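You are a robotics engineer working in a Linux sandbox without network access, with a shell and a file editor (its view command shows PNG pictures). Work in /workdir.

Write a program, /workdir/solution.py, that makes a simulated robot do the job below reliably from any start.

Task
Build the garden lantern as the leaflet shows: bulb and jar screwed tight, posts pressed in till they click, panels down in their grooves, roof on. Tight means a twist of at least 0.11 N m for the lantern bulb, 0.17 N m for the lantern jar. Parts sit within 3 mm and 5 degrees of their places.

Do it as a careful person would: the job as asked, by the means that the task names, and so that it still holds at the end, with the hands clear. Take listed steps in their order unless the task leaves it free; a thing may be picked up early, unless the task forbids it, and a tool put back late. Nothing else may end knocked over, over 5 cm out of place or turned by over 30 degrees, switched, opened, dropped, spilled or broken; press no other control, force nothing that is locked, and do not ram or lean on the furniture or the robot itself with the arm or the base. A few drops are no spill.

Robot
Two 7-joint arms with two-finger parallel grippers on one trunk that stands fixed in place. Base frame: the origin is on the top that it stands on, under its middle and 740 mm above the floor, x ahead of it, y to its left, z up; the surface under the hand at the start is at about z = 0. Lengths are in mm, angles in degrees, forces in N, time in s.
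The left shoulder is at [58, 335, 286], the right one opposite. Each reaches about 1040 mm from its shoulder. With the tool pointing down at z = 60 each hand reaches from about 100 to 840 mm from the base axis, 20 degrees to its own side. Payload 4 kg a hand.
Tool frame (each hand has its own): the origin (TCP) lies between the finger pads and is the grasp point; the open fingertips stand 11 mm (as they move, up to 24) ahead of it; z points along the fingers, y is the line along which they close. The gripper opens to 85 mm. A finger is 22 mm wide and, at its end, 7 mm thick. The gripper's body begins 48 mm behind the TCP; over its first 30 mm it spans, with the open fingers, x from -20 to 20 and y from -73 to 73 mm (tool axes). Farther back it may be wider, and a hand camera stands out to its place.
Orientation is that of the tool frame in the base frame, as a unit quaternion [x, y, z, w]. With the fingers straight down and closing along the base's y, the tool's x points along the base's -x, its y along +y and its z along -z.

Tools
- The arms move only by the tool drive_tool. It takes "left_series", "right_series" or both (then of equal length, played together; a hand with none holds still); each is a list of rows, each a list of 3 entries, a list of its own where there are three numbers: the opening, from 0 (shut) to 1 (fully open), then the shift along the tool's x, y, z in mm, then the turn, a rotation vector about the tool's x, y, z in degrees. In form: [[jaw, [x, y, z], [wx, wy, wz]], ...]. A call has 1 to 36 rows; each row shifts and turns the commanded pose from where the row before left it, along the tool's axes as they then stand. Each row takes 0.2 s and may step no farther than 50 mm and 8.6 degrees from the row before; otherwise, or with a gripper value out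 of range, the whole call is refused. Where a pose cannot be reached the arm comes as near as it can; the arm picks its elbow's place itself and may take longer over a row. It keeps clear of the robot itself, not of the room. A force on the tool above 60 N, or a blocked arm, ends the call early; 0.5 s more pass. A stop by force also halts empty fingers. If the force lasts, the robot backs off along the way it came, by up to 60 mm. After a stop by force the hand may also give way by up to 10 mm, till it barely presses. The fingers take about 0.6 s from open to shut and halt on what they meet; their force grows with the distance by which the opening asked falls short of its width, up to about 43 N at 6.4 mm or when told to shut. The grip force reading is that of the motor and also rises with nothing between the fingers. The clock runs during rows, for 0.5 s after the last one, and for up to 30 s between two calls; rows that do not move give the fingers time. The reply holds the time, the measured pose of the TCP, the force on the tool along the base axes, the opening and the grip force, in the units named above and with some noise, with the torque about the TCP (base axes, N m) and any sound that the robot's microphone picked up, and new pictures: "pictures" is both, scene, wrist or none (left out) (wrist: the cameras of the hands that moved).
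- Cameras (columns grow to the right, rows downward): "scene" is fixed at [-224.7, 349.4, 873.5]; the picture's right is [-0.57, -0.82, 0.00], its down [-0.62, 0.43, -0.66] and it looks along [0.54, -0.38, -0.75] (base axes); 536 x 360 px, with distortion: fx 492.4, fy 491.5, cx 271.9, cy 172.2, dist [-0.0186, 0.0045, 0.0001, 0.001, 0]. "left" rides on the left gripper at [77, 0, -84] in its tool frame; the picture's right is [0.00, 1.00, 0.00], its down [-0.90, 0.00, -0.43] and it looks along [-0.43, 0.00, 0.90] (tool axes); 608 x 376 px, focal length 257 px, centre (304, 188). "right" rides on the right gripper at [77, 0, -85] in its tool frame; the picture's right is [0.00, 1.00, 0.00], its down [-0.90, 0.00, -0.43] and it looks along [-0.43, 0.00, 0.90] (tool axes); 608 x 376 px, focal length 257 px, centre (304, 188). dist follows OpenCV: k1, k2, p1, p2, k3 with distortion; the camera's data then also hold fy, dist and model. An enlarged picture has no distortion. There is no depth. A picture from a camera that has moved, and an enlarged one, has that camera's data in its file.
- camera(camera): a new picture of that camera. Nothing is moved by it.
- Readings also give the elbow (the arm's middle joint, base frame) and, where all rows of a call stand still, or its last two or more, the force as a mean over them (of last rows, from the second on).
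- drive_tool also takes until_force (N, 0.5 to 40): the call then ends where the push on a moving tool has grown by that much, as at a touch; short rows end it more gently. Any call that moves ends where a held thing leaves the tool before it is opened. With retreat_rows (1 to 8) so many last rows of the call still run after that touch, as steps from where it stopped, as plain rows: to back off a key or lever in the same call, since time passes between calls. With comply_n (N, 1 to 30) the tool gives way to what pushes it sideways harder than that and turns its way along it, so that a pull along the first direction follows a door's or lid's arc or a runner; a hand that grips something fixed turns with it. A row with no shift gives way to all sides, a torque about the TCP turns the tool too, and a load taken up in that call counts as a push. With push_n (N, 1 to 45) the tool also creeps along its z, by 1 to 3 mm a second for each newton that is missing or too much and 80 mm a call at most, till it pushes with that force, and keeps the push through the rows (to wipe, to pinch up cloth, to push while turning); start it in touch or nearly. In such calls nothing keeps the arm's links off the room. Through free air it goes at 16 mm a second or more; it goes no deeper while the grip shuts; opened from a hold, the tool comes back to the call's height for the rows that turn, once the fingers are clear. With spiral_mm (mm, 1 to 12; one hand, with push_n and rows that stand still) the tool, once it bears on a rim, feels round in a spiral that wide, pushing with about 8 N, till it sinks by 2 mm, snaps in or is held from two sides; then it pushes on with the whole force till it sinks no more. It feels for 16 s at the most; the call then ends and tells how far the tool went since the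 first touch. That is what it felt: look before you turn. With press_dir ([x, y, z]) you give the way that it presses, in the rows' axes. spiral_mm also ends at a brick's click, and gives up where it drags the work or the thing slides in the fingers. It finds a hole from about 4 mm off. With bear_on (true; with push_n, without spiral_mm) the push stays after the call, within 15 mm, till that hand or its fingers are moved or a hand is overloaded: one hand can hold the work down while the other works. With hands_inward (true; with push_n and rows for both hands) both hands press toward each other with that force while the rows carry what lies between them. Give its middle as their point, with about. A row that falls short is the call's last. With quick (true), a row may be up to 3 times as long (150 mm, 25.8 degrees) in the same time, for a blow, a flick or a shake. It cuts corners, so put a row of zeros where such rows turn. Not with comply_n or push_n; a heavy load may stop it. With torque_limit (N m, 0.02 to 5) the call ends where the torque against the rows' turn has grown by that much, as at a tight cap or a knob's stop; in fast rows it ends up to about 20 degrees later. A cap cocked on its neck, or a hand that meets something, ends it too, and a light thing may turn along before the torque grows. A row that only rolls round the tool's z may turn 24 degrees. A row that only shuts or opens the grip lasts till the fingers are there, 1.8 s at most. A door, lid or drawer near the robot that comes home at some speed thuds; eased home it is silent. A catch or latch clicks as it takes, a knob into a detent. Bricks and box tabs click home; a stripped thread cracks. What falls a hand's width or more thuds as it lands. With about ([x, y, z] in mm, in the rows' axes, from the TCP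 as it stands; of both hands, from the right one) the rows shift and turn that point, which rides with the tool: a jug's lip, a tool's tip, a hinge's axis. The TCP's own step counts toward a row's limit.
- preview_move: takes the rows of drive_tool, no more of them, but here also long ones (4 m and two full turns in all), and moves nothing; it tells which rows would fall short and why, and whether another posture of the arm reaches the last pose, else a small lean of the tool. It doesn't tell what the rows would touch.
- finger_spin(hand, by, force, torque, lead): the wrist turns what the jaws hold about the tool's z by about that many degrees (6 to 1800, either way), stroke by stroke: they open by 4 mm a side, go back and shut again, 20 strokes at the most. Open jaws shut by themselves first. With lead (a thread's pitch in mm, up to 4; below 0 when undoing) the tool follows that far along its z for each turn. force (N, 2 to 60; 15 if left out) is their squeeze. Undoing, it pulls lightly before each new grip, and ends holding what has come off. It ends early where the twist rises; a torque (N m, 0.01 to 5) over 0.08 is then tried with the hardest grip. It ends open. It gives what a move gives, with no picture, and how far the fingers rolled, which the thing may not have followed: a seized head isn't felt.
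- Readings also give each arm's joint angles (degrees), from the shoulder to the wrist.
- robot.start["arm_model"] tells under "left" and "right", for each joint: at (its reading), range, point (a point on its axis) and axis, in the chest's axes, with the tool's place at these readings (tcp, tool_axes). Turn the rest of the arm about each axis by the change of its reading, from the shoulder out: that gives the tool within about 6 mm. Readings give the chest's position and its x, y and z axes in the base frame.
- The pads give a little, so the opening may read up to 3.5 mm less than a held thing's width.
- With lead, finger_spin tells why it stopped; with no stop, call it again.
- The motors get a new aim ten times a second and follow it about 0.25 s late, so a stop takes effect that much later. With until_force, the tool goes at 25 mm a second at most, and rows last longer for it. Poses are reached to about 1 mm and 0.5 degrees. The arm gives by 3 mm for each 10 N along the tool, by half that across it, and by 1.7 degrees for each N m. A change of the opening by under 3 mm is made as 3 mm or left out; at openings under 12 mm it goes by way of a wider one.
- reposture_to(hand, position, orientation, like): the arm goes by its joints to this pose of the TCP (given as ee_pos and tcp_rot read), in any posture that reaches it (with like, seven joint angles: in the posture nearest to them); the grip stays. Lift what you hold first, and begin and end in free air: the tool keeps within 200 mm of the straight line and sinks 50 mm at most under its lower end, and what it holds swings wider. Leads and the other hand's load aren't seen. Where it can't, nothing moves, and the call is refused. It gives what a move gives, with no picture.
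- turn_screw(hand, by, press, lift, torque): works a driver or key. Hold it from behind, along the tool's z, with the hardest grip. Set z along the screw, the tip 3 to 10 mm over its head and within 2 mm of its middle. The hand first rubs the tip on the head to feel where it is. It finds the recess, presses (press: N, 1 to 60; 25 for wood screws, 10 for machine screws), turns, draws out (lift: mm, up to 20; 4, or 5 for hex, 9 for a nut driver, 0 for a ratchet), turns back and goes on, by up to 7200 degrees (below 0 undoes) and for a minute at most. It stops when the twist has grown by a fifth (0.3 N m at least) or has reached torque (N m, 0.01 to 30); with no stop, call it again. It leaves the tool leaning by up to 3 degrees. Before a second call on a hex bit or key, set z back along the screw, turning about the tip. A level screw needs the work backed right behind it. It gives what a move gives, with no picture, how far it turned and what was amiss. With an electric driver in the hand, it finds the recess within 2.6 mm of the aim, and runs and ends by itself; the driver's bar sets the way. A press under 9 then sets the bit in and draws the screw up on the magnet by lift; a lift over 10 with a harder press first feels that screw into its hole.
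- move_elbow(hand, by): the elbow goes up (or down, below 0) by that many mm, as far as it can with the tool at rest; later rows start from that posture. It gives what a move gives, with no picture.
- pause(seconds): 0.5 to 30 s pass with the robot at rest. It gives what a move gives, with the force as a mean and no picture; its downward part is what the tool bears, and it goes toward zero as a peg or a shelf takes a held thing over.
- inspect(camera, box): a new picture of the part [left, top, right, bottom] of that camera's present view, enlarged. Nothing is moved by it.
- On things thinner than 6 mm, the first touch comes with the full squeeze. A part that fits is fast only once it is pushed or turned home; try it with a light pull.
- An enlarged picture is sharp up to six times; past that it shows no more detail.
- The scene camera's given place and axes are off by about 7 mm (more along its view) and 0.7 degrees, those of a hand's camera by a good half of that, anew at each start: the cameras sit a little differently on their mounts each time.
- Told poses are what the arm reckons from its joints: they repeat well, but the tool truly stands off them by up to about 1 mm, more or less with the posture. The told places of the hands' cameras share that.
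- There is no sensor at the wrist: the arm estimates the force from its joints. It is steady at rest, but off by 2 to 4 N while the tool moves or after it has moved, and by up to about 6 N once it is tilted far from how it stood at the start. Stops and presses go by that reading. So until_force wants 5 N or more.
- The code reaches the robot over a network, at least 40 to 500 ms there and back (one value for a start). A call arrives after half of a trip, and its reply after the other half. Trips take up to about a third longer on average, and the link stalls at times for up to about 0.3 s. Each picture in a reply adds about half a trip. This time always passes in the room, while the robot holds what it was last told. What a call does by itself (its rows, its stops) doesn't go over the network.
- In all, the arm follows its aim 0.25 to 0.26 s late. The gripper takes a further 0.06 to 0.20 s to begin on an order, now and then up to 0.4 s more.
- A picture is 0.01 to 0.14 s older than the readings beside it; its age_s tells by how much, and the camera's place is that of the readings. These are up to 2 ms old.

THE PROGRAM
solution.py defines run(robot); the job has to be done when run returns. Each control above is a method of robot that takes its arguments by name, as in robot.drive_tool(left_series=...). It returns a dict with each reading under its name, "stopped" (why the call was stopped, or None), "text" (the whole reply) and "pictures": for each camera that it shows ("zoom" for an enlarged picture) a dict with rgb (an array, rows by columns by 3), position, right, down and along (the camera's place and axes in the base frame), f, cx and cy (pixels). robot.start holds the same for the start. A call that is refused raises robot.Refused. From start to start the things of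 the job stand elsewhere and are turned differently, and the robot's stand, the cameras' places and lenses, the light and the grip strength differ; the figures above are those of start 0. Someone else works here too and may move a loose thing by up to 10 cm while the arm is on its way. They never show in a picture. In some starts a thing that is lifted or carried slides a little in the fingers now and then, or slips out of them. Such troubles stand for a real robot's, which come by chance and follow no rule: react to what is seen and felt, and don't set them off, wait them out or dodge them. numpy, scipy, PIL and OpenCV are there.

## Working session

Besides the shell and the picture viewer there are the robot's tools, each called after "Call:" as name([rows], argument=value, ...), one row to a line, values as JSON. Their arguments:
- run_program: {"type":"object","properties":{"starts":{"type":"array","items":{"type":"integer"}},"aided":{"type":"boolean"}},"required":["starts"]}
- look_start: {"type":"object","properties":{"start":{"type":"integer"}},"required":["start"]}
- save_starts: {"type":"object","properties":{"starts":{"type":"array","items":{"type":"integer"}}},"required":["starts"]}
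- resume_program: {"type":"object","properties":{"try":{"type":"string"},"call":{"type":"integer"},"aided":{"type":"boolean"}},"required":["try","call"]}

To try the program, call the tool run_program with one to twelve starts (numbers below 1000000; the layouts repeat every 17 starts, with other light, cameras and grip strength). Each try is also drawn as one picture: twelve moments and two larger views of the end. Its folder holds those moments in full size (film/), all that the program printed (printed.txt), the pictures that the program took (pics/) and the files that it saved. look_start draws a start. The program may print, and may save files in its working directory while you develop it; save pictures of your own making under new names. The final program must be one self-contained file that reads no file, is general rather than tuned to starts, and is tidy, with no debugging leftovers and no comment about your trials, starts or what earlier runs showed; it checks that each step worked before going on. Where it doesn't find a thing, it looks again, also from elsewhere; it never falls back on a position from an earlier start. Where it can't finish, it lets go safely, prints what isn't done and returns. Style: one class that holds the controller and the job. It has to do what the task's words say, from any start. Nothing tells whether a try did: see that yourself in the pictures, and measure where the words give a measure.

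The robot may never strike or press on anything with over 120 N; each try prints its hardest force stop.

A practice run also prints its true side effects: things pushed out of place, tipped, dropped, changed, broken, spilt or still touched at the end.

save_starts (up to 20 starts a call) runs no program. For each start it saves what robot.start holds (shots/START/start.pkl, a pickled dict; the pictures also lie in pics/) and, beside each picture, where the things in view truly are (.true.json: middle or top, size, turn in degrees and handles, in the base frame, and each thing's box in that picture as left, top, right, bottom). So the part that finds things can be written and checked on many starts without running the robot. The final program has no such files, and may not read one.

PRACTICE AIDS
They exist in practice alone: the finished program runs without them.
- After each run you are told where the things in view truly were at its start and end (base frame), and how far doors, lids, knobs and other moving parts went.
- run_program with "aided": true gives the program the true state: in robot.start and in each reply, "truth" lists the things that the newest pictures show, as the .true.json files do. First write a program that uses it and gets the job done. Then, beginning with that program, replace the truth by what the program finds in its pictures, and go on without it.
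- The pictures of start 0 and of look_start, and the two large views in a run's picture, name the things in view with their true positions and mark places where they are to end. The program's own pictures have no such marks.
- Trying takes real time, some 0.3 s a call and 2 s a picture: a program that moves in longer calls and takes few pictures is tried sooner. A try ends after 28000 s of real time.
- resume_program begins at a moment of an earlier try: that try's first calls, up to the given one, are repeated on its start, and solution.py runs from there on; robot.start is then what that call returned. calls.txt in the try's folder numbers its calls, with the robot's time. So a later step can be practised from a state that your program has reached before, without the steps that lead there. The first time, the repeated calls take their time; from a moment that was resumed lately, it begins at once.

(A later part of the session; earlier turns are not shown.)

```bash
cd /workdir && cat src/a_head.py src/b_shapes.py src/c_arm.py
```

```text
"""Builds the garden lantern with two arms. Lengths in mm, angles in degrees, poses as 4 x 4 matrices."""
from contextlib import suppress
from types import SimpleNamespace as Record

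import cv2
import numpy as np
from scipy import ndimage
from scipy.optimize import least_squares
from scipy.spatial import ConvexHull
from scipy.spatial.transform import Rotation

HANDS = ("left", "right")
OTHER = {"left": "right", "right": "left"}
SIDE = {"left": 1, "right": -1}
X, Y, Z = np.eye(3)
FULL_OPEN = 85.0


def shift(x=0.0, y=0.0, z=0.0):
    pose = np.eye(4)
    pose[:3, 3] = x, y, z
    return pose


def turn(axis, degrees):
    pose = np.eye(4)
    pose[:3, :3] = Rotation.from_rotvec(np.multiply(axis, degrees), degrees=True).as_matrix()
    return pose


def unit(v):
    return v / np.maximum(np.linalg.norm(v, axis=-1, keepdims=True), 1e-9)


def frame(origin, z, x):
    """The pose at origin with this z axis and its x axis as near to x as can be."""
    pose = shift(*origin)
    pose[:3, 2] = unit(np.asarray(z, float))
    pose[:3, 1] = unit(np.cross(pose[:3, 2], x))
    pose[:3, 0] = np.cross(pose[:3, 1], pose[:3, 2])
    return pose


def inverse(pose):
    return np.linalg.inv(pose)


def apply(pose, points):
    """Points moved by a pose, or by each of a batch of poses."""
    origin = pose[:, None, :3, 3] if pose.ndim == 3 else pose[:3, 3]
    return np.asarray(points, float) @ np.swapaxes(pose[..., :3, :3], -1, -2) + origin


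def rotvec(pose):
    return Rotation.from_matrix(pose[..., :3, :3]).as_rotvec(degrees=True)


def gap(a, b):
    """Distance and angle between two poses."""
    return np.linalg.norm(a[:3, 3] - b[:3, 3]), np.linalg.norm(rotvec(inverse(a) @ b))


def between(a, b, step, angle):
    """Evenly spaced poses on the straight way from a (left out) to b."""
    far, turned = gap(a, b)
    count = int(max(1, np.ceil(far / step), np.ceil(turned / angle)))
    spin = rotvec(inverse(a) @ b)
    return [shift(*(b[:3, 3] - a[:3, 3]) * s) @ a @ turn(spin, s) for s in np.arange(1, count + 1) / count]


def grid(*axes):
    return np.stack(np.meshgrid(*axes, indexing="ij"), -1).reshape(-1, len(axes)).astype(float)


def apart(a, a_radii, b, b_radii):
    """The least distance between two sets of balls, or between those of two batches."""
    squares = (a ** 2).sum(-1)[..., None] + (b ** 2).sum(-1)[..., None, :] - 2 * a @ np.swapaxes(b, -1, -2)
    return (np.sqrt(np.abs(squares)) - np.reshape(a_radii, (-1, 1)) - b_radii).min((-2, -1))


def either_way(limit):
    """Angles up to a limit, the smallest first."""
    return sorted(range(-limit, limit + 1, 12), key=abs)


def cheapest_first(options):
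    return sorted(options, key=lambda option: option[0])


DOWN = turn(Y, 180)
CAMERA = frame([77, 0, -85], Z, Y) @ turn(X, -25.5)  # a hand's camera in its tool frame, as designed

# How the colour changes outward across a thing's edge; ANY stands for any change.
DARK, WHITE, COLOURLESS, ANY = (1 / 3, 1 / 3, 1 / 3), (0, 0, -1), (0.8, 0, -1), (0, 0, 0)


def solid(points, tone=ANY):
    """A convex piece of a thing. One without a tone is not looked for in pictures."""
    points = np.asarray(points, float)
    low, high = points.min(0), points.max(0)
    planes = np.vstack([ConvexHull(points).equations, np.c_[np.eye(3), -high], np.c_[-np.eye(3), low]])
    return Record(points=points, planes=np.unique(planes.round(4), axis=0), low=low, high=high, tone=tone)


def square(side, z):
    return np.array([[1, 1, 0], [-1, 1, 0], [-1, -1, 0], [1, -1, 0]]) * side / 2 + Z * z


def circle(diameter, z, count=24):
    angles = np.linspace(0, 2 * np.pi, count, endpoint=False)
    return np.c_[np.cos(angles), np.sin(angles), 0 * angles] * diameter / 2 + Z * z


def stack(section, *levels, tone=ANY):
    """A convex piece through squares or circles given as (size, z)."""
    return solid(np.vstack([section(*level) for level in levels]), tone)


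def shape(*solids, marks=(), balls=()):
    """A thing: convex pieces, further outlines on it as (polygon, tone), and balls that cover it."""
    points = np.vstack([piece.points for piece in solids])
    return Record(solids=solids, marks=marks, balls=np.array(balls, float), points=points,
                  low=points.min(0), high=points.max(0))


BOARD_TOP, DECK, COLLAR_TOP, SOCKET_TOP = 9.0, 46.0, 58.5, 78.5
HOLES = square(90, DECK)
PANEL_FACE = [(x * a, y, z * b) for a, b in ((40.6, 53.5), (38.3, 56)) for x, y, z in grid([-1, 1], [-1.5, 1.5], [-1, 1])]

# Parts have their origin in their middle and z upward as they stand in the lantern; the rest stand on their origin.
SHAPES = {
    "plinth": shape(stack(square, (132, 0), (132, 27), tone=None), stack(square, (120, 27), (120, DECK), tone=None),
                    stack(circle, (52, DECK), (52, COLLAR_TOP), tone=None),
                    stack(circle, (27, DECK), (27, SOCKET_TOP), tone=None),
                    marks=[(square(120, DECK), ANY), (circle(26.6, SOCKET_TOP), WHITE)]
                    + [(square(10.4, 0) + hole, DARK) for hole in HOLES]),
    "bulb": shape(stack(circle, (16.6, -11), (28, 0.7), (31.3, 6.6), (31.3, 16.5), (29, 22), (22.2, 26.9), (12.3, 30),
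                        (2, 31.2), tone=COLOURLESS),
                  stack(circle, (5.1, -31.5), (12.8, -27), (12.8, -11)),
                  balls=[[0, 0, 15, 16], [0, 0, 3, 16], [0, 0, -14, 8], [0, 0, -24, 7]]),
    "jar": shape(stack(circle, (43.5, -32.5), (50.4, -25.8), (50.4, 44.3), (48.6, 46.4), (44.4, 47.3)),
                 stack(circle, (41.7, -47.3), (43.5, -44.3), (43.5, -32.5)), balls=grid([0], [0], [-27, -9, 9, 27], [29])),
    "post": shape(stack(square, (16, -48.5), (16, 63), (13, 66.5), tone=DARK),
                  stack(square, (10, -66.5), (10, -48.5), tone=DARK),
                  balls=grid([0], [0], np.linspace(-57, 57, 9), [12])),
    "panel": shape(solid(PANEL_FACE), balls=grid([-35, -12, 12, 35], [0], [-50, -25, 0, 25, 50], [8])),
    "roof": shape(stack(square, (136, -24.7), (136, -21.7), (20, 9), tone=DARK),
                  stack(square, (112.5, -35.7), (112.5, -24.7), tone=DARK),
                  stack(circle, (20, 9), (20, 31.7), tone=DARK), stack(circle, (27.5, 31.7), (27.5, 35.7), tone=DARK),
                  balls=grid([-55, -18, 18, 55], [-55, -18, 18, 55], [-22], [18])),
    "board": shape(solid(grid([-140, 140], [-110, 110], [0, BOARD_TOP]))),
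    "racks": shape(*[solid(grid([x - 11, x + 11], [-5, 95], [BOARD_TOP, 31])) for x in (-90, -30, 30, 90)],
                   solid(np.vstack([circle(29, BOARD_TOP), circle(29, 25)]) - [70, 70, 0])),
    "stands": shape(*[solid(grid([-108, -82], [y - 13, y + 13], [BOARD_TOP, 28])) for y in (-81, -27, 27, 81)]),
    "leaflet": shape(solid([(x, y, z) for x, z in ((-96.5, 0), (54, 265), (96.5, 0)) for y in (-210, 210)], WHITE)),
    "mast": shape(stack(circle, (88, 0), (88, 85)), solid(grid([-125, 73], [-27, 27], [75, 105])),
                  solid(np.vstack([circle(60, 100), circle(60, 900) - 170 * X]))),
    "foot": shape(stack(circle, (100, 0), (100, 100))),
    "unseen": shape(solid(grid([100, 800], [-700, 700], [0, 150])), solid(grid([560, 800], [-700, 700], [0, 270]))),
    "wall": shape(solid(grid([125, 300], [-1500, 1500], [0, 2000])), solid(grid([-1500, 300], [680, 900], [0, 2000]))),
}

LYING = turn(Y, -90)  # the thing's x points up
FLAT = turn(X, 90)  # the thing's y points up


def resting(cue, cut, height, band, spread, posture=np.eye(4), turns=360):
    """A way for a thing to rest: the cue that shows it, the height at which its section is looked for, the height of
    its origin, the width of free space round it, how exact a find is, and the turn after which it looks the same."""
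    return Record(cue=cue, cut=cut, pose=shift(z=height) @ posture, band=band, spread=spread, turns=turns)


RESTS = {
    "plinth": [resting("foreign", 44, 0, 14, [4, 4, 1, 0.2, 0.2, 3], turns=90)],
    "leaflet": [resting("foreign", 4, 0, 20, [8, 8, 1, 0.2, 0.2, 1.5])],
    "board": [resting("board", 8, 0, 16, [5, 5, 0.5, 0.1, 0.1, 2], turns=180)],
    "roof": [resting("dark", 19, 44.5, 12, [4, 4, 2, 4, 4, 3], turns=90)],
    "post": [resting("dark", 134, 76.5, 10, [3, 3, 1, 0.7, 0.7, 15], turns=90),
             resting("dark", 12, 12, 8, [5, 3, 5, 3, 3, 5], LYING)],
    "panel": [resting("pale", 119, 65, 8, [4, 2, 1, 0.7, 0.7, 3], turns=180),
              resting("pale", 9, 9, 10, [4, 7, 4, 7, 3, 7], FLAT, 180)],
    "bulb": [resting("white", 20, 20, 8, [5, 3, 4, 8, 8, 0.01], LYING)],
    "jar": [resting("glass", 30, 30, 10, [5, 3, 4, 5, 2, 0.01], LYING),
            resting("glass", 97, 52, 10, [3, 3, 5, 1, 1, 0.01], turns=1)],
}

# How a part is held. From its top: its width there, how far the fingertips reach down it, the step between rolls, and
# how far the hand may rake in the pads' plane. Lying: the places along it, each with its width there and how far the
# fingertips pass its middle, and how far the hand may lean either way.
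GRIPS = {
    "bulb": Record(width=31.2, depth=32, roll=30, rake=0, lean=36, sides=((8, 31.2, 11), (6, 31.2, 7), (-25, 12.8, 8))),
    "jar": Record(width=51.6, depth=28, roll=30, rake=0, lean=24, sides=((0, 51.6, 17), (-12, 51.6, 14), (6, 51.6, 13))),
    "post": Record(width=16, depth=34, roll=90, rake=24, lean=0, sides=((0, 16, 5.5), (-20, 16, 5.5), (15, 16, 5.5))),
    "panel": Record(width=3, depth=48, roll=180, rake=36, lean=0, sides=((0, 81.2, 1), (-20, 81.2, 1))),
    "roof": Record(width=27.5, depth=19, roll=30, rake=12, lean=0, sides=()),
}
LEAST_SCORE = {"plinth": 0.45, "bulb": 0.4, "jar": 0.53, "post": 0.58, "panel": 0.68, "roof": 0.55}  # of a fit that counts
COUNTS = {"roof": 1, "post": 4, "panel": 4, "bulb": 1, "jar": 1}
SLOTS = {"racks": ("panel", [shift(x, 45, 65) @ turn(Z, 90) for x in (-90, -30, 30, 90)]),
         "stands": ("post", [shift(-95, y, 76.5) for y in (-81, -27, 27, 81)])}


# How a part goes in. Heights above its seat: where it is measured, where it meets the lantern, where it comes to rest.
# Then the step between turns that look alike, the twist that tightens it (N m) and the push on its top (N).
FITTINGS = {
    "bulb": Record(hover=35, entry=19, rest=6, step=45, twist=0.25, push=6),
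    "jar": Record(hover=90, entry=10, rest=4, step=45, twist=0.35, push=6),
    "post": Record(hover=55, entry=18, rest=3, step=90, twist=None, push=45),
    "panel": Record(hover=135, entry=115, rest=0, step=180, twist=None, push=10),
    "roof": Record(hover=35, entry=11, rest=0, step=90, twist=None, push=12),
}

# The leaflet's order, with each part's seat on the plinth.
STEPS = ([("bulb", shift(z=91)), ("jar", shift(z=96.5))] + [("post", shift(*hole + 48.5 * Z)) for hole in HOLES]
         + [("panel", turn(Z, yaw) @ shift(0, 45, 102)) for yaw in range(0, 360, 90)] + [("roof", shift(z=185.7))])


def lantern(count):
    """The plinth's shape with the parts of so many steps on it; of those, the dark ones show well."""
    pieces = [solid(apply(seat, piece.points), DARK if piece.tone == DARK else None)
              for kind, seat in STEPS[:count] for piece in SHAPES[kind].solids]
    return shape(*SHAPES["plinth"].solids, *pieces, marks=SHAPES["plinth"].marks)


class LanternBuilder:
    def __init__(self, robot):
        self.robot = robot
        self.start = robot.start
        self.now = dict(robot.start)
        self.opening = {hand: FULL_OPEN for hand in HANDS}
        self.held = {hand: None for hand in HANDS}
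        self.mount = {hand: CAMERA for hand in HANDS}
        self.offset = {hand: np.zeros(3) for hand in HANDS}  # from a hand's told places to the common ones
        self.aim = {hand: self.pose(hand) for hand in HANDS}
        self.shapes = dict(SHAPES)  # the plinth's shape grows by each part that is built in
        self.things = []
        self.plinth = None
        self.done = 0  # steps
        self.survey = []
        self.misses = []  # finds that a close look did not bear out
        self.clicks = 0  # heard in this step
        self.has_hovered = False  # whether this step's part has been over its seat
        self.random = np.random.default_rng(0)

    # ---------------------------------------------------------------- readings

    def call(self, control, **arguments):
        reply = getattr(self.robot, control)(**arguments)
        self.now.update(reply)
        self.clicks += any(sound in reply["text"].partition("heard:")[2] for sound in ("snap", "click"))
        if 'heard' in reply['text'] or reply['stopped'] and 'as was asked' not in reply['stopped']: brief(self, arguments.get('hand', 'left' if 'left_series' in arguments else 'right'), '  !' + control)  #DBG
        for hand, thing in self.held.items():
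            if thing and self.width(hand) < thing.width / 2:
                self.held[hand] = None
                self.forget(thing)
                raise RuntimeError(f"the {thing.kind} has left the {hand} hand")
        return reply

    def pose(self, hand):
        pose = shift(*self.offset[hand] + self.now[hand + "_ee_pos"])
        pose[:3, :3] = Rotation.from_quat(self.now[hand + "_tcp_rot"]).as_matrix()
        return pose

    def joints(self, hand):
        return np.array(self.now[hand + "_joint angles"], float)

    def width(self, hand):
        return float(self.now[hand + "_grip_width"])

    def force(self, hand):
        return np.array(self.now[hand + "_contact_force"], float)

    # ---------------------------------------------------------------- arm model

    def forward(self, hand, postures):
        """Tool poses, joint places and joint axes for a batch of postures."""
        model = self.start["arm_model"][hand]
        chest = shift(*self.offset[hand] + self.start["chest position"])
        chain = np.tile(chest, (len(postures), 1, 1))
        angles = np.radians(postures - model["at"])
        points, axes = [], []
        for point, axis, angle in zip(np.array(model["point"]), unit(np.array(model["axis"])), angles.T):
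            points.append(chain[:, :3, :3] @ point + chain[:, :3, 3])
            axes.append(chain[:, :3, :3] @ axis)
            twist = np.zeros((4, 4))
            twist[:3, :3] = np.cross(np.eye(3), axis)
            twist[:3, 3] = -twist[:3, :3] @ point
            angle = angle[:, None, None]
            chain = chain @ (np.eye(4) + np.sin(angle) * twist + (1 - np.cos(angle)) * (twist @ twist))
        tool = frame(model["tcp"], model["tool_axes"][2], model["tool_axes"][0])
        return chain @ tool, np.stack(points, 1), np.stack(axes, 1)

    def step_toward(self, hand, postures, goal, damping=1e-5):
        """One least-motion step toward a tool pose, as the controller takes it, and the error before it."""
        tool, points, axes = self.forward(hand, postures)
        jacobian = np.concatenate([np.cross(axes, tool[:, None, :3, 3] - points) / 1000, axes], 2)
        error = np.hstack([(goal[:3, 3] - tool[:, :3, 3]) / 1000,
                           np.radians(rotvec(goal[:3, :3] @ tool[:, :3, :3].transpose(0, 2, 1)))])
        square = jacobian.transpose(0, 2, 1) @ jacobian + damping * np.eye(6)
        change = np.degrees(jacobian @ np.linalg.solve(square, error[..., None]))[..., 0]
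        change /= np.maximum(1, np.abs(change).max(1, keepdims=True) / 30)
        return postures + change, np.linalg.norm(error, axis=1)

    def limits(self, hand):
        return np.array(self.start["arm_model"][hand]["range"], float).T

    def within_reach(self, hand, poses):
        """Whether these tool poses keep the wrist neither too near to the shoulder nor too far from it."""
        tool, points, _ = self.forward(hand, self.joints(hand)[None])
        wrist = apply(inverse(tool[0]), points[0, 5])
        return all(268 < np.linalg.norm(apply(pose, wrist) - points[0, 1]) < 725 for pose in poses)

    def postures_for(self, hand, goal, count=120):
        """Postures that put the tool at a pose."""
        low, high = self.limits(hand)
        postures = self.random.uniform(low + 20, high - 20, (count, 7))
        postures[:, 1] *= 0.6
        postures[:count // 3] = self.joints(hand) + self.random.normal(0, 25, (count // 3, 7))
        for damping in [1e-2] * 12 + [1e-4] * 12:
            postures, error = self.step_toward(hand, postures, goal, damping)
            postures = np.clip((postures + 180) % 360 - 180, low + 4, high - 4)
        return postures[error < 1e-3]

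    def follow(self, hand, postures, poses):
        """How postures go on along straight moves through poses: the tracks and their room to the joint ends."""
        low, high = self.limits(hand)
        track, room = [postures], np.full(len(postures), np.inf)
        for a, b in zip(poses, poses[1:]):
            for pose in between(a, b, 20, 6):
                for _ in range(2):
                    postures, error = self.step_toward(hand, postures, pose)
                room[(error > 0.015) | (np.abs(postures - track[-1]).max(1) > 16)] = -1
                track.append(postures)
        track = np.array(track)
        return track, np.minimum(room, np.minimum(track - low, high - track).min((0, 2)))

    # ---------------------------------------------------------------- clearance

    @staticmethod
    def fingertip(width):
        """How far the fingertips stand ahead of the TCP at an opening."""
        return np.sqrt(57.15 ** 2 - (width / 2 - 5) ** 2) - 32.7

    def hand_balls(self, width):
        """The hand as balls (x, y, z, radius) in the tool frame."""
        half, tip = width / 2, self.fingertip(width)
        outer = np.linspace([half + 23, tip - 53], [57 + width / 10, -65 - width * 0.29], 5)
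        inner = np.linspace([half + 8, tip - 49], [13, -80], 5)
        finger = np.vstack([grid([-7.5, 0, 7.5], [half + 3.5], tip - np.array([3, 10, 18, 26, 34]), [4]),
                            grid([-3, 3], [half + 8], tip - np.array([10, 19, 28, 37]), [5]),
                            [[x, y, z, 8] for x in (-10, 10) for y, z in np.vstack([outer, inner])],
                            [[0, 12, -65, 17], [0, 26, -84, 18], [56, 28, -151, 21]]])
        body = [[0, 0, -125, 43], [0, 0, -160, 42], [0, 0, -195, 41], [-42, 0, -95, 19], [-42, 0, -112, 19],
                [81, 0, -99, 20], [55, 0, -116, 12], [56, 0, -151, 21]]
        return np.vstack([finger, finger * [1, -1, 1, 1], body])

    def load_balls(self, hand):
        thing = self.held[hand]
        if thing is None:
            return np.zeros((0, 4))
        balls = self.shapes[thing.kind].balls
        return np.column_stack([apply(thing.in_hand, balls[:, :3]), balls[:, 3]])

    @staticmethod
    def arm_balls(tool, points):
        """Centres of balls of 50 mm radius along column (4), upper arm (7), forearm (6) and wrist (2)."""
        foot = points[:, 0] * [1, 1, 0]
        flange = tool[:, :3, 3] - 230 * tool[:, :3, 2]
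        corners = [foot, points[:, 1], points[:, 3], points[:, 5], flange]
        return np.concatenate([np.linspace(a, b, count + 1, axis=1)[:, 1:]
                               for a, b, count in zip(corners, corners[1:], (4, 7, 6, 2))], 1)

    def distance(self, points, skip=(), table=True):
        """Distance from points to the nearest thing that stands in the room."""
        nearest = points[..., 2].copy() if table else np.full(points.shape[:-1], np.inf)
        for thing in self.things:
            if any(thing is other for other in (*skip, *self.held.values())):
                continue
            form = self.shapes[thing.kind]
            local = apply(inverse(thing.pose), points)
            near = ((local > form.low - 120) & (local < form.high + 120)).all(-1)
            for piece in form.solids:
                depth = (local[near] @ piece.planes[:, :3].T + piece.planes[:, 3]).max(1)
                nearest[near] = np.minimum(nearest[near], depth)
        return nearest

    def hand_clearance(self, poses, balls, skip=()):
        return (self.distance(apply(np.asarray(poses), balls[:, :3]), skip) - balls[:, 3]).min(1)

    def clearance(self, hand, postures, at_work=False):
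        """Room round an arm: to the things, to the other arm and to itself.

        At work, its hand may come close to the things and to a hand that holds one.
        """
        other = OTHER[hand]
        tool, points, _ = self.forward(other, self.joints(other)[None])
        theirs = np.vstack([self.hand_balls(self.width(other)), self.load_balls(other)])
        centres = np.vstack([self.arm_balls(tool, points)[0], apply(tool[0], theirs[:, :3])])
        radii = np.r_[np.full(4, 50), np.full(15, 62), theirs[:, 3]]
        tool, points, _ = self.forward(hand, postures)
        arm = self.arm_balls(tool, points)
        mine = np.vstack([self.hand_balls(self.width(hand)), self.load_balls(hand)])
        placed = apply(tool, mine[:, :3])
        room = [self.distance(arm[:, 4:]).min(1) - 50, apart(arm[:, 4:], 50, centres, radii),
                apart(placed, mine[:, 3], arm[:, :10], 55)]
        if not at_work:
            room.append(self.hand_clearance(tool, mine))
        if not (at_work and self.held[other]):
            room.append(apart(placed, mine[:, 3], centres, radii))
        return np.min(room, 0)

    # ---------------------------------------------------------------- moves

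    def rate_postures(self, hand, postures, poses):
        """The cost of beginning straight moves through poses in each posture; infinite where they fail."""
        track, room = self.follow(hand, postures, poses)
        cost = np.full(len(postures), np.inf)
        usable = np.flatnonzero(room > 3)
        if len(usable):
            track = track[np.unique(np.linspace(0, len(track) - 1, 5).astype(int))][:, usable]
            free = self.clearance(hand, track.reshape(-1, 7), at_work=len(poses) > 1).reshape(len(track), -1).min(0)
            elbow = self.forward(hand, track[-1])[1][:, 3]
            cost[usable] = (np.where(free > 12, 0, np.inf) + 2 * np.maximum(0, 60 - free)
                            + 6 * np.maximum(0, 20 - room[usable])
                            + 0.4 * np.maximum(0, 300 - SIDE[hand] * elbow[:, 1])
                            + 0.4 * np.maximum(0, 500 - elbow[:, 2]))
        return cost

    def choose_postures(self, hand, poses):
        """Postures for poses[0] from which straight moves lead through the others, best first, with their costs."""
        postures = self.postures_for(hand, poses[0])
        if not len(postures):
            return postures, np.zeros(0)
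        cost = self.rate_postures(hand, postures, poses) + 0.3 * np.linalg.norm(postures - self.joints(hand), axis=1)
        order = np.argsort(cost)[:np.isfinite(cost).sum()]
        return postures[order], cost[order]

    def route(self, hand, goal):
        """Corners of a clear way in joint space to a posture, or None."""
        start = self.joints(hand)
        ends = self.clearance(hand, np.array([start, goal])) - 3

        def clear(a, b):
            way = np.linspace(a, b, int(np.abs(b - a).max() / 3) + 2)
            need = np.minimum(ends[0] + 0.3 * np.abs(way - start).max(1), ends[1] + 0.3 * np.abs(way - goal).max(1))
            need = np.minimum(need, 30)
            return all((self.clearance(hand, way[part]) >= need[part]).all() for part in (np.s_[::5], np.s_[:]))

        if clear(start, goal):
            return [goal]
        low, high = self.limits(hand)
        spread = np.linspace(8, 60, 300)[:, None] * self.random.normal(size=(300, 7))
        vias = np.clip(start + (goal - start) * self.random.uniform(0, 1, (300, 1)) + spread, low + 8, high - 8)
        trees = [[start]], [[goal]]
        for via in vias[self.clearance(hand, vias) > 45][:100]:
            links = []
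            for tree in trees:
                nearest = sorted(tree, key=lambda way: np.linalg.norm(way[-1] - via) + 30 * len(way))[:3]
                links.append(next((way for way in nearest if clear(way[-1], via)), None))
                tree += [links[-1] + [via]] if links[-1] else []
            if all(links):
                return links[0][1:] + [via] + links[1][::-1]
        return None

    def travel(self, hand, *poses):
        """Goes through free air to poses[0], in a posture fit for straight moves through the rest, if it can."""
        postures, costs = self.choose_postures(hand, poses)
        track, room = self.follow(hand, self.joints(hand)[None], [self.aim[hand], poses[0]])
        if room[0] > 3 and self.rate_postures(hand, track[-1], poses)[0] < min(costs, default=1e3) + 40:
            free = self.clearance(hand, track[:, 0])
            if free.min() >= min(25, free[0] - 2, free[-1] - 2):
                self.line(hand, poses[0])
                if gap(self.pose(hand), poses[0])[0] < 5:
                    return True
        for goal in postures[:6]:
            corners = self.route(hand, goal)
            if corners and all(self.swing(hand, corner) for corner in corners):
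                return not self.line(hand, poses[0])
        return False

    def swing(self, hand, goal):
        """Moves by the joints to a posture; tells whether it got there."""
        start = self.joints(hand)
        way = np.linspace(start, goal, int(np.abs(goal - start).max() / 50) + 2)[1:]
        for posture, pose in zip(way, self.forward(hand, way)[0]):
            try:
                self.call("reposture_to", hand=hand, position=(pose[:3, 3] - self.offset[hand]).tolist(),
                          orientation=Rotation.from_matrix(pose[:3, :3]).as_quat().tolist(), like=posture.tolist())
            except self.robot.Refused:
                return False
            self.aim[hand] = pose
            if self.now["stopped"] or np.abs(self.joints(hand) - posture).max() > 25:
                self.aim[hand] = self.pose(hand)
                return False
        return True

    def rows(self, hand, poses, step, angle):
        rows, last = [], self.aim[hand]
        for goal in poses:
            for pose in between(last, goal, step, angle):
                change = inverse(last) @ pose
                rows.append([self.opening[hand] / FULL_OPEN, change[:3, 3].tolist(), rotvec(change).tolist()])
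                last = pose
        return rows

    def line(self, hand, *poses, step=35.0, angle=7.0, rest=2, **options):
        """Straight moves through poses, then rows at rest; returns why the move was stopped, or None."""
        rows = self.rows(hand, poses + poses[-1:] * rest, step, angle)
        for first in range(0, len(rows), 36):
            self.call("drive_tool", **{hand + "_series": rows[first:first + 36]}, **options)
            if self.now["stopped"]:
                break
        far, turned = gap(self.pose(hand), poses[-1])
        on_course = not self.now["stopped"] and not {"push_n", "comply_n"} & set(options) and far < 15 and turned < 4
        self.aim[hand] = poses[-1] if on_course else self.pose(hand)
        return self.now["stopped"]

    def settle(self, hand, pose):
        """Moves gently to a pose near by and makes up for what the arm falls short."""
        for _ in range(2):
            self.line(hand, pose, step=8, angle=3)
            self.aim[hand] = self.pose(hand)

    def rise(self, hand, height, **options):
        return self.line(hand, shift(z=height) @ self.aim[hand], **options)

    def push_down(self, hand, force, **options):
        self.line(hand, self.aim[hand], rest=12, push_n=force, press_dir=(-self.aim[hand][2, :3]).tolist(), **options)

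    def grip(self, hand, opening):
        self.opening[hand] = float(np.clip(opening, 0, FULL_OPEN))
        self.line(hand, self.aim[hand], rest=1)
        return self.width(hand)
```

```bash
cd /workdir && cat src/d_vision.py src/e_find.py
```

```text
    # ---------------------------------------------------------------- pictures

    def picture(self, hand, box):
        """An enlarged picture of a box of a hand's camera, with all that is needed to measure in it."""
        shot = self.robot.inspect(camera=hand, box=[int(round(edge)) for edge in box])["pictures"]["zoom"]
        tool = frame(self.now[hand + "_ee_pos"], shot["along"], shot["right"])
        tool[:3, :3] = tool[:3, :3] @ CAMERA[:3, :3].T
        robot = []
        for each in HANDS:
            arm = self.arm_balls(*self.forward(each, self.joints(each)[None])[:2])[0, :4 if each == hand else None]
            balls = self.hand_balls(self.width(each))
            robot += [np.c_[arm, np.full(len(arm), 50)], np.c_[apply(self.pose(each), balls[:, :3]), balls[:, 3] + 2]]
        return Record(hand=hand, tool=tool, f=shot["f"], centre=np.array([shot["cx"], shot["cy"]]) - 0.5,
                      rgb=cv2.GaussianBlur(shot["rgb"].astype(np.float32), (0, 0), 0.7), robot=np.vstack(robot))

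    def picture_of(self, hand, thing, margin=12):
        """An enlarged picture that just holds a thing and a margin in mm round it."""
        local = apply(inverse(self.pose(hand) @ self.mount[hand]) @ self.place_of(thing), self.shapes[thing.kind].points)
        lens = self.start["pictures"][hand]
        scale = lens["f"] / np.maximum(local[:, 2:], 30)
        size = np.array(lens["rgb"].shape[1::-1])
        pixels = local[:, :2] * scale + [lens["cx"], lens["cy"]]
        low, high = np.clip([(pixels - margin * scale).min(0), (pixels + margin * scale).max(0)], 0, size)
        half = size / 2 * np.clip(((high - low) / size).max(), 1 / 6, 0.9)
        middle = np.clip((low + high) / 2, half, size - half)
        return self.picture(hand, [*middle - half, *middle + half])

    def eye(self, view):
        return shift(*self.offset[view.hand]) @ view.tool @ self.mount[view.hand]

    def project(self, view, points):
        local = apply(inverse(self.eye(view)), points)
        return local[..., :2] / np.maximum(local[..., 2:], 1) * view.f + view.centre

    @staticmethod
    def sample(image, pixels, outside=np.nan):
        pixels = np.clip(pixels, -5, 5000).astype(np.float32)
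        return cv2.remap(image, pixels[..., 0], pixels[..., 1], cv2.INTER_LINEAR, borderValue=[outside] * 4)

    @staticmethod
    def viewpoint(target, far, bearing, slant):
        """The tool pose whose camera looks at target, clear of the fingers, toward bearing and slant from plumb."""
        pose = turn(Z, bearing) @ turn(Y, 10 - slant) @ DOWN
        camera = pose @ CAMERA
        return shift(*target - camera[:3, :3] @ unit(np.array([0, -0.27, 1])) * far - camera[:3, 3]) @ pose

    # ---------------------------------------------------------------- fitting shapes to edges

    def outline(self, thing, pose, view):
        """Points on the edges that a thing would show: in its own frame, as pixels, their normals and tones."""
        form, origin = self.shapes[thing.kind], self.eye(view)[:3, 3]
        loops = [(polygon, tone, -1) for polygon, tone in form.marks]
        for number, piece in enumerate(form.solids):
            if piece.tone is not None:
                corners = self.project(view, apply(pose, piece.points)).astype(np.float32)
                loops.append((piece.points[cv2.convexHull(corners, returnPoints=False)[:, 0]], piece.tone, number))
        found = []
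        for polygon, tone, number in loops:
            corners = self.project(view, apply(pose, polygon))
            sides = np.roll(corners, -1, 0) - corners
            ends = np.r_[0, np.cumsum(np.linalg.norm(sides, axis=1) + 1e-6)]
            count = int(np.clip(2.5 * np.sqrt(ends[-1]), 8, 200))
            at = np.interp((np.arange(count) + 0.5) / count * ends[-1], ends, np.arange(len(ends)))
            side = at.astype(int)
            points = polygon[side] + (np.roll(polygon, -1, 0) - polygon)[side] * (at - side)[:, None]
            sense = np.sign(cv2.contourArea(corners.astype(np.float32), oriented=True))
            found.append(np.c_[points, unit(sides[side, ::-1]) * [sense, -sense], np.tile([*tone, number], (count, 1))])
        found = np.vstack(found)
        pixels = self.project(view, apply(pose, found[:, :3]))
        keep = ((pixels > 4) & (pixels < np.array(view.rgb.shape[1::-1]) - 5)).all(1)
        found, pixels = found[keep], pixels[keep]
        keep = ~self.hidden(thing, pose, view, apply(pose, found[:, :3]) - origin, found[:, 8])
        return found[keep, :3], pixels[keep], found[keep, 3:5], found[keep, 5:8]

    def hidden(self, thing, pose, view, rays, owners):
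        """Which rays to a thing's edges are blocked, or go on into something that looks the same."""
        origin = self.eye(view)[:3, 3]
        is_dark = self.shapes[thing.kind].solids[0].tone == DARK
        balls = view.robot[:, :3] - origin
        along = unit(rays) @ balls.T
        lengths = np.linalg.norm(rays, axis=1, keepdims=True)
        blocked = ((along > 45) & (along < lengths + 150 * is_dark)
                   & ((balls ** 2).sum(1) - along ** 2 < view.robot[:, 3] ** 2)).any(1)
        for other in [thing] + [each for each in self.things if each is not thing and each.kind != "unseen"]:
            back = inverse(pose if other is thing else self.place_of(other))
            start, ways = apply(back, origin), rays @ back[:3, :3].T
            for number, piece in enumerate(self.shapes[other.kind].solids):
                growth = -0.3 if other is thing or other.kind in ("board", "plinth") else 1.0
                rates = ways @ piece.planes[:, :3].T + 1e-9
                times = (growth - piece.planes[:, :3] @ start - piece.planes[:, 3]) / rates
                enter = np.where(rates < 0, times, 0).max(1)
                meets = np.maximum(enter, 0) < np.where(rates > 0, times, np.inf).min(1)
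                if other is thing:
                    blocked |= meets & (owners != number) & ((enter < 1) | (owners >= 0))
                else:
                    blocked |= meets & ((enter < 1) | (is_dark and piece.tone == DARK))
        return blocked

    def place_of(self, thing):
        for hand in HANDS:
            if self.held[hand] is thing:
                return self.pose(hand) @ thing.in_hand
        return thing.pose

    def edges(self, thing, pose, view, reach, pivot):
        """The picture's strongest edges within reach (mm) across a thing's outline, and how its pose moves that."""
        points, pixels, normals, tones = self.outline(thing, pose, view)
        if len(points) < 8:
            return None
        scale = np.linalg.norm(apply(pose, points) - self.eye(view)[:3, 3], axis=1) / view.f
        span = int(max(5, reach / np.median(scale)))
        across = np.arange(-span - 1, span + 2)
        path = pixels[:, None] + across[:, None] * normals[:, None]
        profile = np.mean([self.sample(view.rgb, path + along * normals[:, None, ::-1] * [1, -1])
                           for along in (-2, -1, 0, 1, 2)], 0)
        change = np.nan_to_num(profile[:, 2:] - profile[:, :-2])
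        rise = np.where(tones.any(1)[:, None], (change * tones[:, None]).sum(2), np.linalg.norm(change, axis=2) / 1.5)
        before, middle, after = rise[:, :-2], rise[:, 1:-1], rise[:, 2:]
        peaks = np.where((middle > before) & (middle >= after) & (middle > 0), middle, 0)
        places = across[2:-2] + np.clip((after - before) / np.maximum(4 * middle - 2 * before - 2 * after, 1e-6), -1, 1)
        best = np.argsort(-peaks, axis=1)[:, :6]
        peaks = np.take_along_axis(peaks, best, 1)
        moved = [self.project(view, apply(pose @ self.nudge(step, pivot), points)) for step in np.eye(6) * 0.01]
        return Record(view=view, points=points, pixels=pixels, normals=normals, scale=scale,
                      offsets=np.take_along_axis(places, best, 1) * scale[:, None],
                      strengths=0.7 * peaks ** 2 / (peaks ** 2 + 5 ** 2) + 0.3 * peaks / (peaks.max(1, keepdims=True) + 3),
                      slopes=(((np.array(moved) - pixels) * normals).sum(2) * scale / 0.01).T)

    @staticmethod
    def nudge(change, pivot=np.eye(4)):
        return pivot @ shift(*change[:3]) @ turn(change[3:6], 1) @ inverse(pivot)

    def fit(self, thing, guess, views, spread, pivot=np.eye(4)):
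        """Fits a thing's pose to the edges in views.

        spread tells how far off the guess may be, along and about the axes of pivot, a pose in the thing's frame.
        The answer holds the pose, the share of the outline that lies on edges (score) and those edges.
        """
        spread, pose = np.array(spread, float), guess
        size = np.abs(apply(inverse(pivot), self.shapes[thing.kind].points)).max(0)
        levers = np.hypot(np.roll(size, 1), np.roll(size, 2))
        reach = 2 * np.hypot(spread[:3].max(), (np.radians(spread[3:]) * levers).max()) + 2
        for stage, reach in enumerate((reach, reach / 3 + 1.5, 1.5)):
            seen = [edges for edges in (self.edges(thing, pose, view, reach, pivot) for view in views) if edges]
            if not seen:
                return Record(pose=guess, score=0.0, seen=[])
            offsets, strengths, slopes, scale = (np.concatenate([getattr(edges, name) for edges in seen])
                                                 for name in ("offsets", "strengths", "slopes", "scale"))
            drift = inverse(guess @ pivot) @ pose @ pivot
            drift = np.r_[drift[:3, 3], rotvec(drift)]
            change = np.zeros(6)
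            if stage < 2:
                change = self.search(offsets, strengths, slopes, reach, spread / 3 ** stage, drift, spread)
            for blur in np.geomspace(reach / 8, reach / 20, 8):
                misses = (offsets - (slopes @ change)[:, None]) / np.hypot(blur + 0.2, scale)[:, None]
                votes = strengths * np.exp(-misses ** 2 / 2)
                weights, targets = votes.max(1), offsets[np.arange(len(votes)), votes.argmax(1)]
                weighted = slopes.T * weights * 300 / len(weights)
                change = np.linalg.solve(weighted @ slopes + np.diag(spread ** -2), weighted @ targets - drift / spread ** 2)
            pose = pose @ self.nudge(change, pivot)
        parts = np.cumsum([len(edges.points) for edges in seen])[:-1]
        for edges, target, weight in zip(seen, np.split(targets, parts), np.split(weights, parts)):
            edges.targets, edges.weights = edges.pixels + edges.normals * (target / edges.scale)[:, None], weight
        return Record(pose=pose, score=float(weights.mean()), seen=seen)

    def refit(self, thing, views, spreads, pivot=np.eye(4)):
        """Fits a thing where it is thought to be, with ever wider spreads; a wider one has to fit clearly better."""
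        fits = [self.fit(thing, self.place_of(thing), views, spread, pivot) for spread in spreads]
        return fits[np.argmax([fit.score - 0.03 * number for number, fit in enumerate(fits)])]

    def search(self, offsets, strengths, slopes, reach, width, drift, spread):
        """The small change of pose that puts most of an outline on edges, by a narrowing random search."""
        bins = np.linspace(-reach, reach, 81)
        tries = self.random.normal(size=(3000, 6)) * width
        tries[0] = 0
        for blur in reach / np.array([8, 12, 18, 25]):
            table = (strengths[..., None] * np.exp(-((offsets[..., None] - bins) / (blur + 0.2)) ** 2 / 2)).max(1)
            index = np.clip(tries @ slopes.T * (40 / reach) + 40.5, 0, 80).astype(int)
            score = table[np.arange(len(table)), index].mean(1) - 0.004 * (((tries + drift) / spread) ** 2).sum(1)
            best = tries[np.argsort(-score)[:40]]
            tries = np.vstack([best, best.repeat(25, 0) + self.random.normal(size=(1000, 6)) * width * 2 * blur / reach])
        return best[0]

    def calibrate(self, hand, fits, level):
        """Finds how a hand's camera sits from fits of the plinth, which stands at a level; returns its pose."""
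        print('cal scores', hand, [round(fit.score, 2) for fit in fits])  #DBG
        fits = [fit for fit in fits if fit.score > 0.65]
        seen = [edges for fit in fits for edges in fit.seen]
        if len(fits) < 3:
            raise RuntimeError("the plinth is not seen clearly")

        def misses(change):
            self.mount[hand], pose = CAMERA @ self.nudge(change), fits[0].pose @ self.nudge(change[6:])
            return np.concatenate([((self.project(edges.view, apply(pose, edges.points)) - edges.targets)
                                    * edges.normals).sum(1) * edges.scale * edges.weights for edges in seen]
                                  + [change[:3] / 8, change[3:6] * 2, (pose[2:3, 3] - level) * 30])

        change = least_squares(misses, np.zeros(12)).x
        change = least_squares(misses, change, loss="soft_l1", f_scale=0.2).x
        print('calib', hand, change[:6].round(2), np.abs(misses(change)).mean().round(3))  #DBG
        if np.abs(misses(change)).mean() > 0.4:
            self.mount[hand] = CAMERA
            raise RuntimeError("the views of the plinth disagree")
        return fits[0].pose @ self.nudge(change[6:])

    # ---------------------------------------------------------------- finding things on the table

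    def cover(self, view, kinds):
        """The pixels of a view that known things of these kinds take up; of a board, only its rim."""
        mask = np.zeros(view.rgb.shape[:2], np.uint8)
        for thing in self.things:
            for piece in self.shapes[thing.kind].solids if thing.kind in kinds else ():
                corners = np.clip(self.project(view, apply(self.place_of(thing), piece.points)), -2e4, 2e4)
                hull = cv2.convexHull(corners.astype(np.int32))
                cv2.polylines(mask, [hull], True, 1, 11 if thing.kind == "board" else 7)
                if thing.kind != "board":
                    cv2.fillConvexPoly(mask, hull, 1)
        depths = apply(inverse(self.eye(view)), view.robot[:, :3])[:, 2]
        for ball, depth in zip(view.robot[depths > 60], depths[depths > 60]):
            cv2.circle(mask, self.project(view, ball[:3]).astype(int).tolist(), int(ball[3] * view.f / depth), 1, -1)
        return mask > 0

    def cue(self, view, name, wood):
        """How much each pixel looks like the named stuff, from 0 to 1, or NaN where something else is in the way."""
        def ramp(values, low, high):
            return np.clip((values - low) / (high - low), 0, 1)

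        rgb = cv2.GaussianBlur(view.rgb, (0, 0), 0.6)
        tint = (rgb[..., 0] - rgb[..., 2]) / (rgb[..., 0] + rgb[..., 2] + 10) - wood
        light = rgb.mean(2) / np.median(rgb.mean(2)[np.abs(tint) <= max(0.02, np.percentile(np.abs(tint), 2))])
        neutral = ramp(tint, -0.035, -0.07)
        screens = ()
        if name == "foreign":
            cue = np.maximum(neutral, ramp(tint, 0.12, 0.16))
            screens = ("leaflet",)
        elif name == "board":
            cue = ramp(cv2.GaussianBlur(tint, (0, 0), 1.5), 0.018, 0.04)
            cue[ndimage.binary_dilation((neutral > 0.2) | (light < 0.7), iterations=3)] = np.nan
        elif name == "glass":
            grey = view.rgb.mean(2)
            detail = np.abs(grey - cv2.medianBlur(grey.astype(np.uint8), 9) - 0.5) / (grey + 30)
            cue = cv2.dilate(ramp(cv2.GaussianBlur(detail, (0, 0), 0.8), 0.008, 0.03), np.ones((3, 3)))
            screens = set(SHAPES) - {"wall", "unseen", "jar"}
        else:
            cue = neutral * {"dark": ramp(light, 0.95, 0.8), "pale": ramp(light, 0.6, 0.85),
                             "white": ramp(light, 1.1, 1.35)}[name]
            screens = ("plinth", "leaflet", "mast", "foot", "roof") + {"dark": ("panel",), "pale": ("post",),
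                                                               "white": ("panel", "post")}[name]
        cue[self.cover(view, screens)] = np.nan
        return cue.astype(np.float32)

    @staticmethod
    def template(kind, rest, yaw):
        """A resting thing's section in cells of 2 mm: weights for where its cue shows and for the band round it."""
        points = []
        for piece in SHAPES[kind].solids[:1] if kind == "bulb" else SHAPES[kind].solids:
            corners = apply(turn(Z, yaw) @ rest.pose, piece.points) - Z * rest.cut
            over, under = corners[corners[:, 2] > 0, None], corners[None, corners[:, 2] <= 0]
            points.append((over + (under - over) * over[..., 2:] / (over - under)[..., 2:]).reshape(-1, 3)[:, :2] / 2)
        half = int(np.abs(np.vstack(points)).max() + rest.band / 2 + 3)
        inside = np.zeros((2 * half + 1,) * 2, np.uint8)
        for section in filter(len, points):
            cv2.fillConvexPoly(inside, cv2.convexHull(((section[:, ::-1] + half) * 16).astype(np.int32)), 1, shift=4)
        away = ndimage.distance_transform_edt(1 - inside) * 2
        band = (away > 2) & (away <= rest.band + 2)
        if rest.cue == "glass":
            inside = inside & ~ndimage.binary_erosion(inside, iterations=2)
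        return (inside / inside.sum()).astype(np.float32), (band / band.sum()).astype(np.float32)

    def candidates(self, kind, rest, views, count):
        """Where on the table the views agree best on a thing's section: (score, pose), best first."""
        cells = grid(np.arange(0, 720, 2), np.arange(-620, 620, 2), [rest.cut]).reshape(360, 620, 3)
        layers = []
        for view in views:
            same = np.concatenate([each.rgb[::6, ::6] for each in self.survey + views if each.hand == view.hand])
            wood = np.median((same[..., 0] - same[..., 2]) / (same[..., 0] + same[..., 2] + 10))
            layers.append(self.sample(self.cue(view, rest.cue, wood), self.project(view, cells)))
        witnesses = np.isfinite(layers).sum(0)
        mean = np.nansum(layers, 0) / np.maximum(witnesses, 1)
        agreed = mean if rest.cue in ("glass", "board") else (np.fmin.reduce(layers) + mean ** 3) / 2
        present = np.where(witnesses > 0, agreed, 0.3 if kind in ("board", "leaflet") else 0.1).astype(np.float32)
        best, yaws = np.full(present.shape, -1.0), np.zeros(present.shape)
        radius = np.abs(apply(rest.pose, SHAPES[kind].points)[:, :2]).max()
        for yaw in np.arange(0, rest.turns, np.clip(400 / radius, 3, 15)):
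            if kind == "leaflet" and 30 < yaw < 330:
                continue  # it faces the robot
            inside, band = self.template(kind, rest, yaw)
            score = cv2.filter2D(present, -1, inside - band, borderType=cv2.BORDER_CONSTANT)
            yaws[score > best] = yaw
            best = np.maximum(best, score)
        peaks = np.argwhere((best == ndimage.maximum_filter(best, 17)) & (best > 0.12))
        peaks = sorted(map(tuple, peaks), key=lambda cell: -best[cell])[:count]
        return [(best[cell], shift(*cells[cell][:2]) @ turn(Z, yaws[cell]) @ rest.pose) for cell in peaks]

    def fit_any_way(self, thing, guess, views, spread):
        """Like fit; a thing that looks much the same when it is turned round is tried that way too."""
        guesses = [guess]
        if thing.kind != "panel" and abs(guess[2, 2]) < 0.7:
            guesses.append(guess @ turn(X, 180) @ shift(z=-20 * (thing.kind == "bulb")))
        return max((self.fit(thing, each, views, spread) for each in guesses), key=lambda fit: fit.score)

    def find(self, kind, views, count=1):
        """Looks for things of a kind that are not known yet, and adds up to count of them to the known things."""
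        finds = []
        for rest in RESTS[kind]:
            for score, pose in self.candidates(kind, rest, views, 3 + count + len(self.all_of(kind))):
                if kind == "plinth" and self.plinth:  # its sides look alike, so they keep their former roles
                    pose = min((pose @ turn(Z, yaw) for yaw in range(0, 360, 90)), key=lambda each: gap(each, self.plinth.pose)[1])
                thing = Record(kind=kind, pose=pose)
                fit = self.fit_any_way(thing, pose, views, rest.spread)
                thing.pose, thing.belief = fit.pose, score * fit.score * self.trust(kind, fit.pose)
                thing.dbg = (round(float(score), 2), round(fit.score, 2))  #DBG
                finds.append(thing)
        added = []
        self.dbg = finds  #DBG
        for thing in sorted(finds, key=lambda each: -each.belief):
            is_new = all(gap(thing.pose, other.pose)[0] > (150 if kind == "board" else 25) for other in self.all_of(kind))
            if is_new and thing.belief > 0.1 and len(added) < count:
                added.append(thing)
                self.things.append(thing)
        return added

    def trust(self, kind, pose):
        return 0.5 ** sum(miss.kind == kind and gap(miss.pose, pose)[0] < 20 for miss in self.misses)

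    def all_of(self, kind):
        return [thing for thing in self.things if thing.kind == kind]

    def forget(self, *things):
        self.things = [each for each in self.things if not any(each is thing for thing in things)]
```

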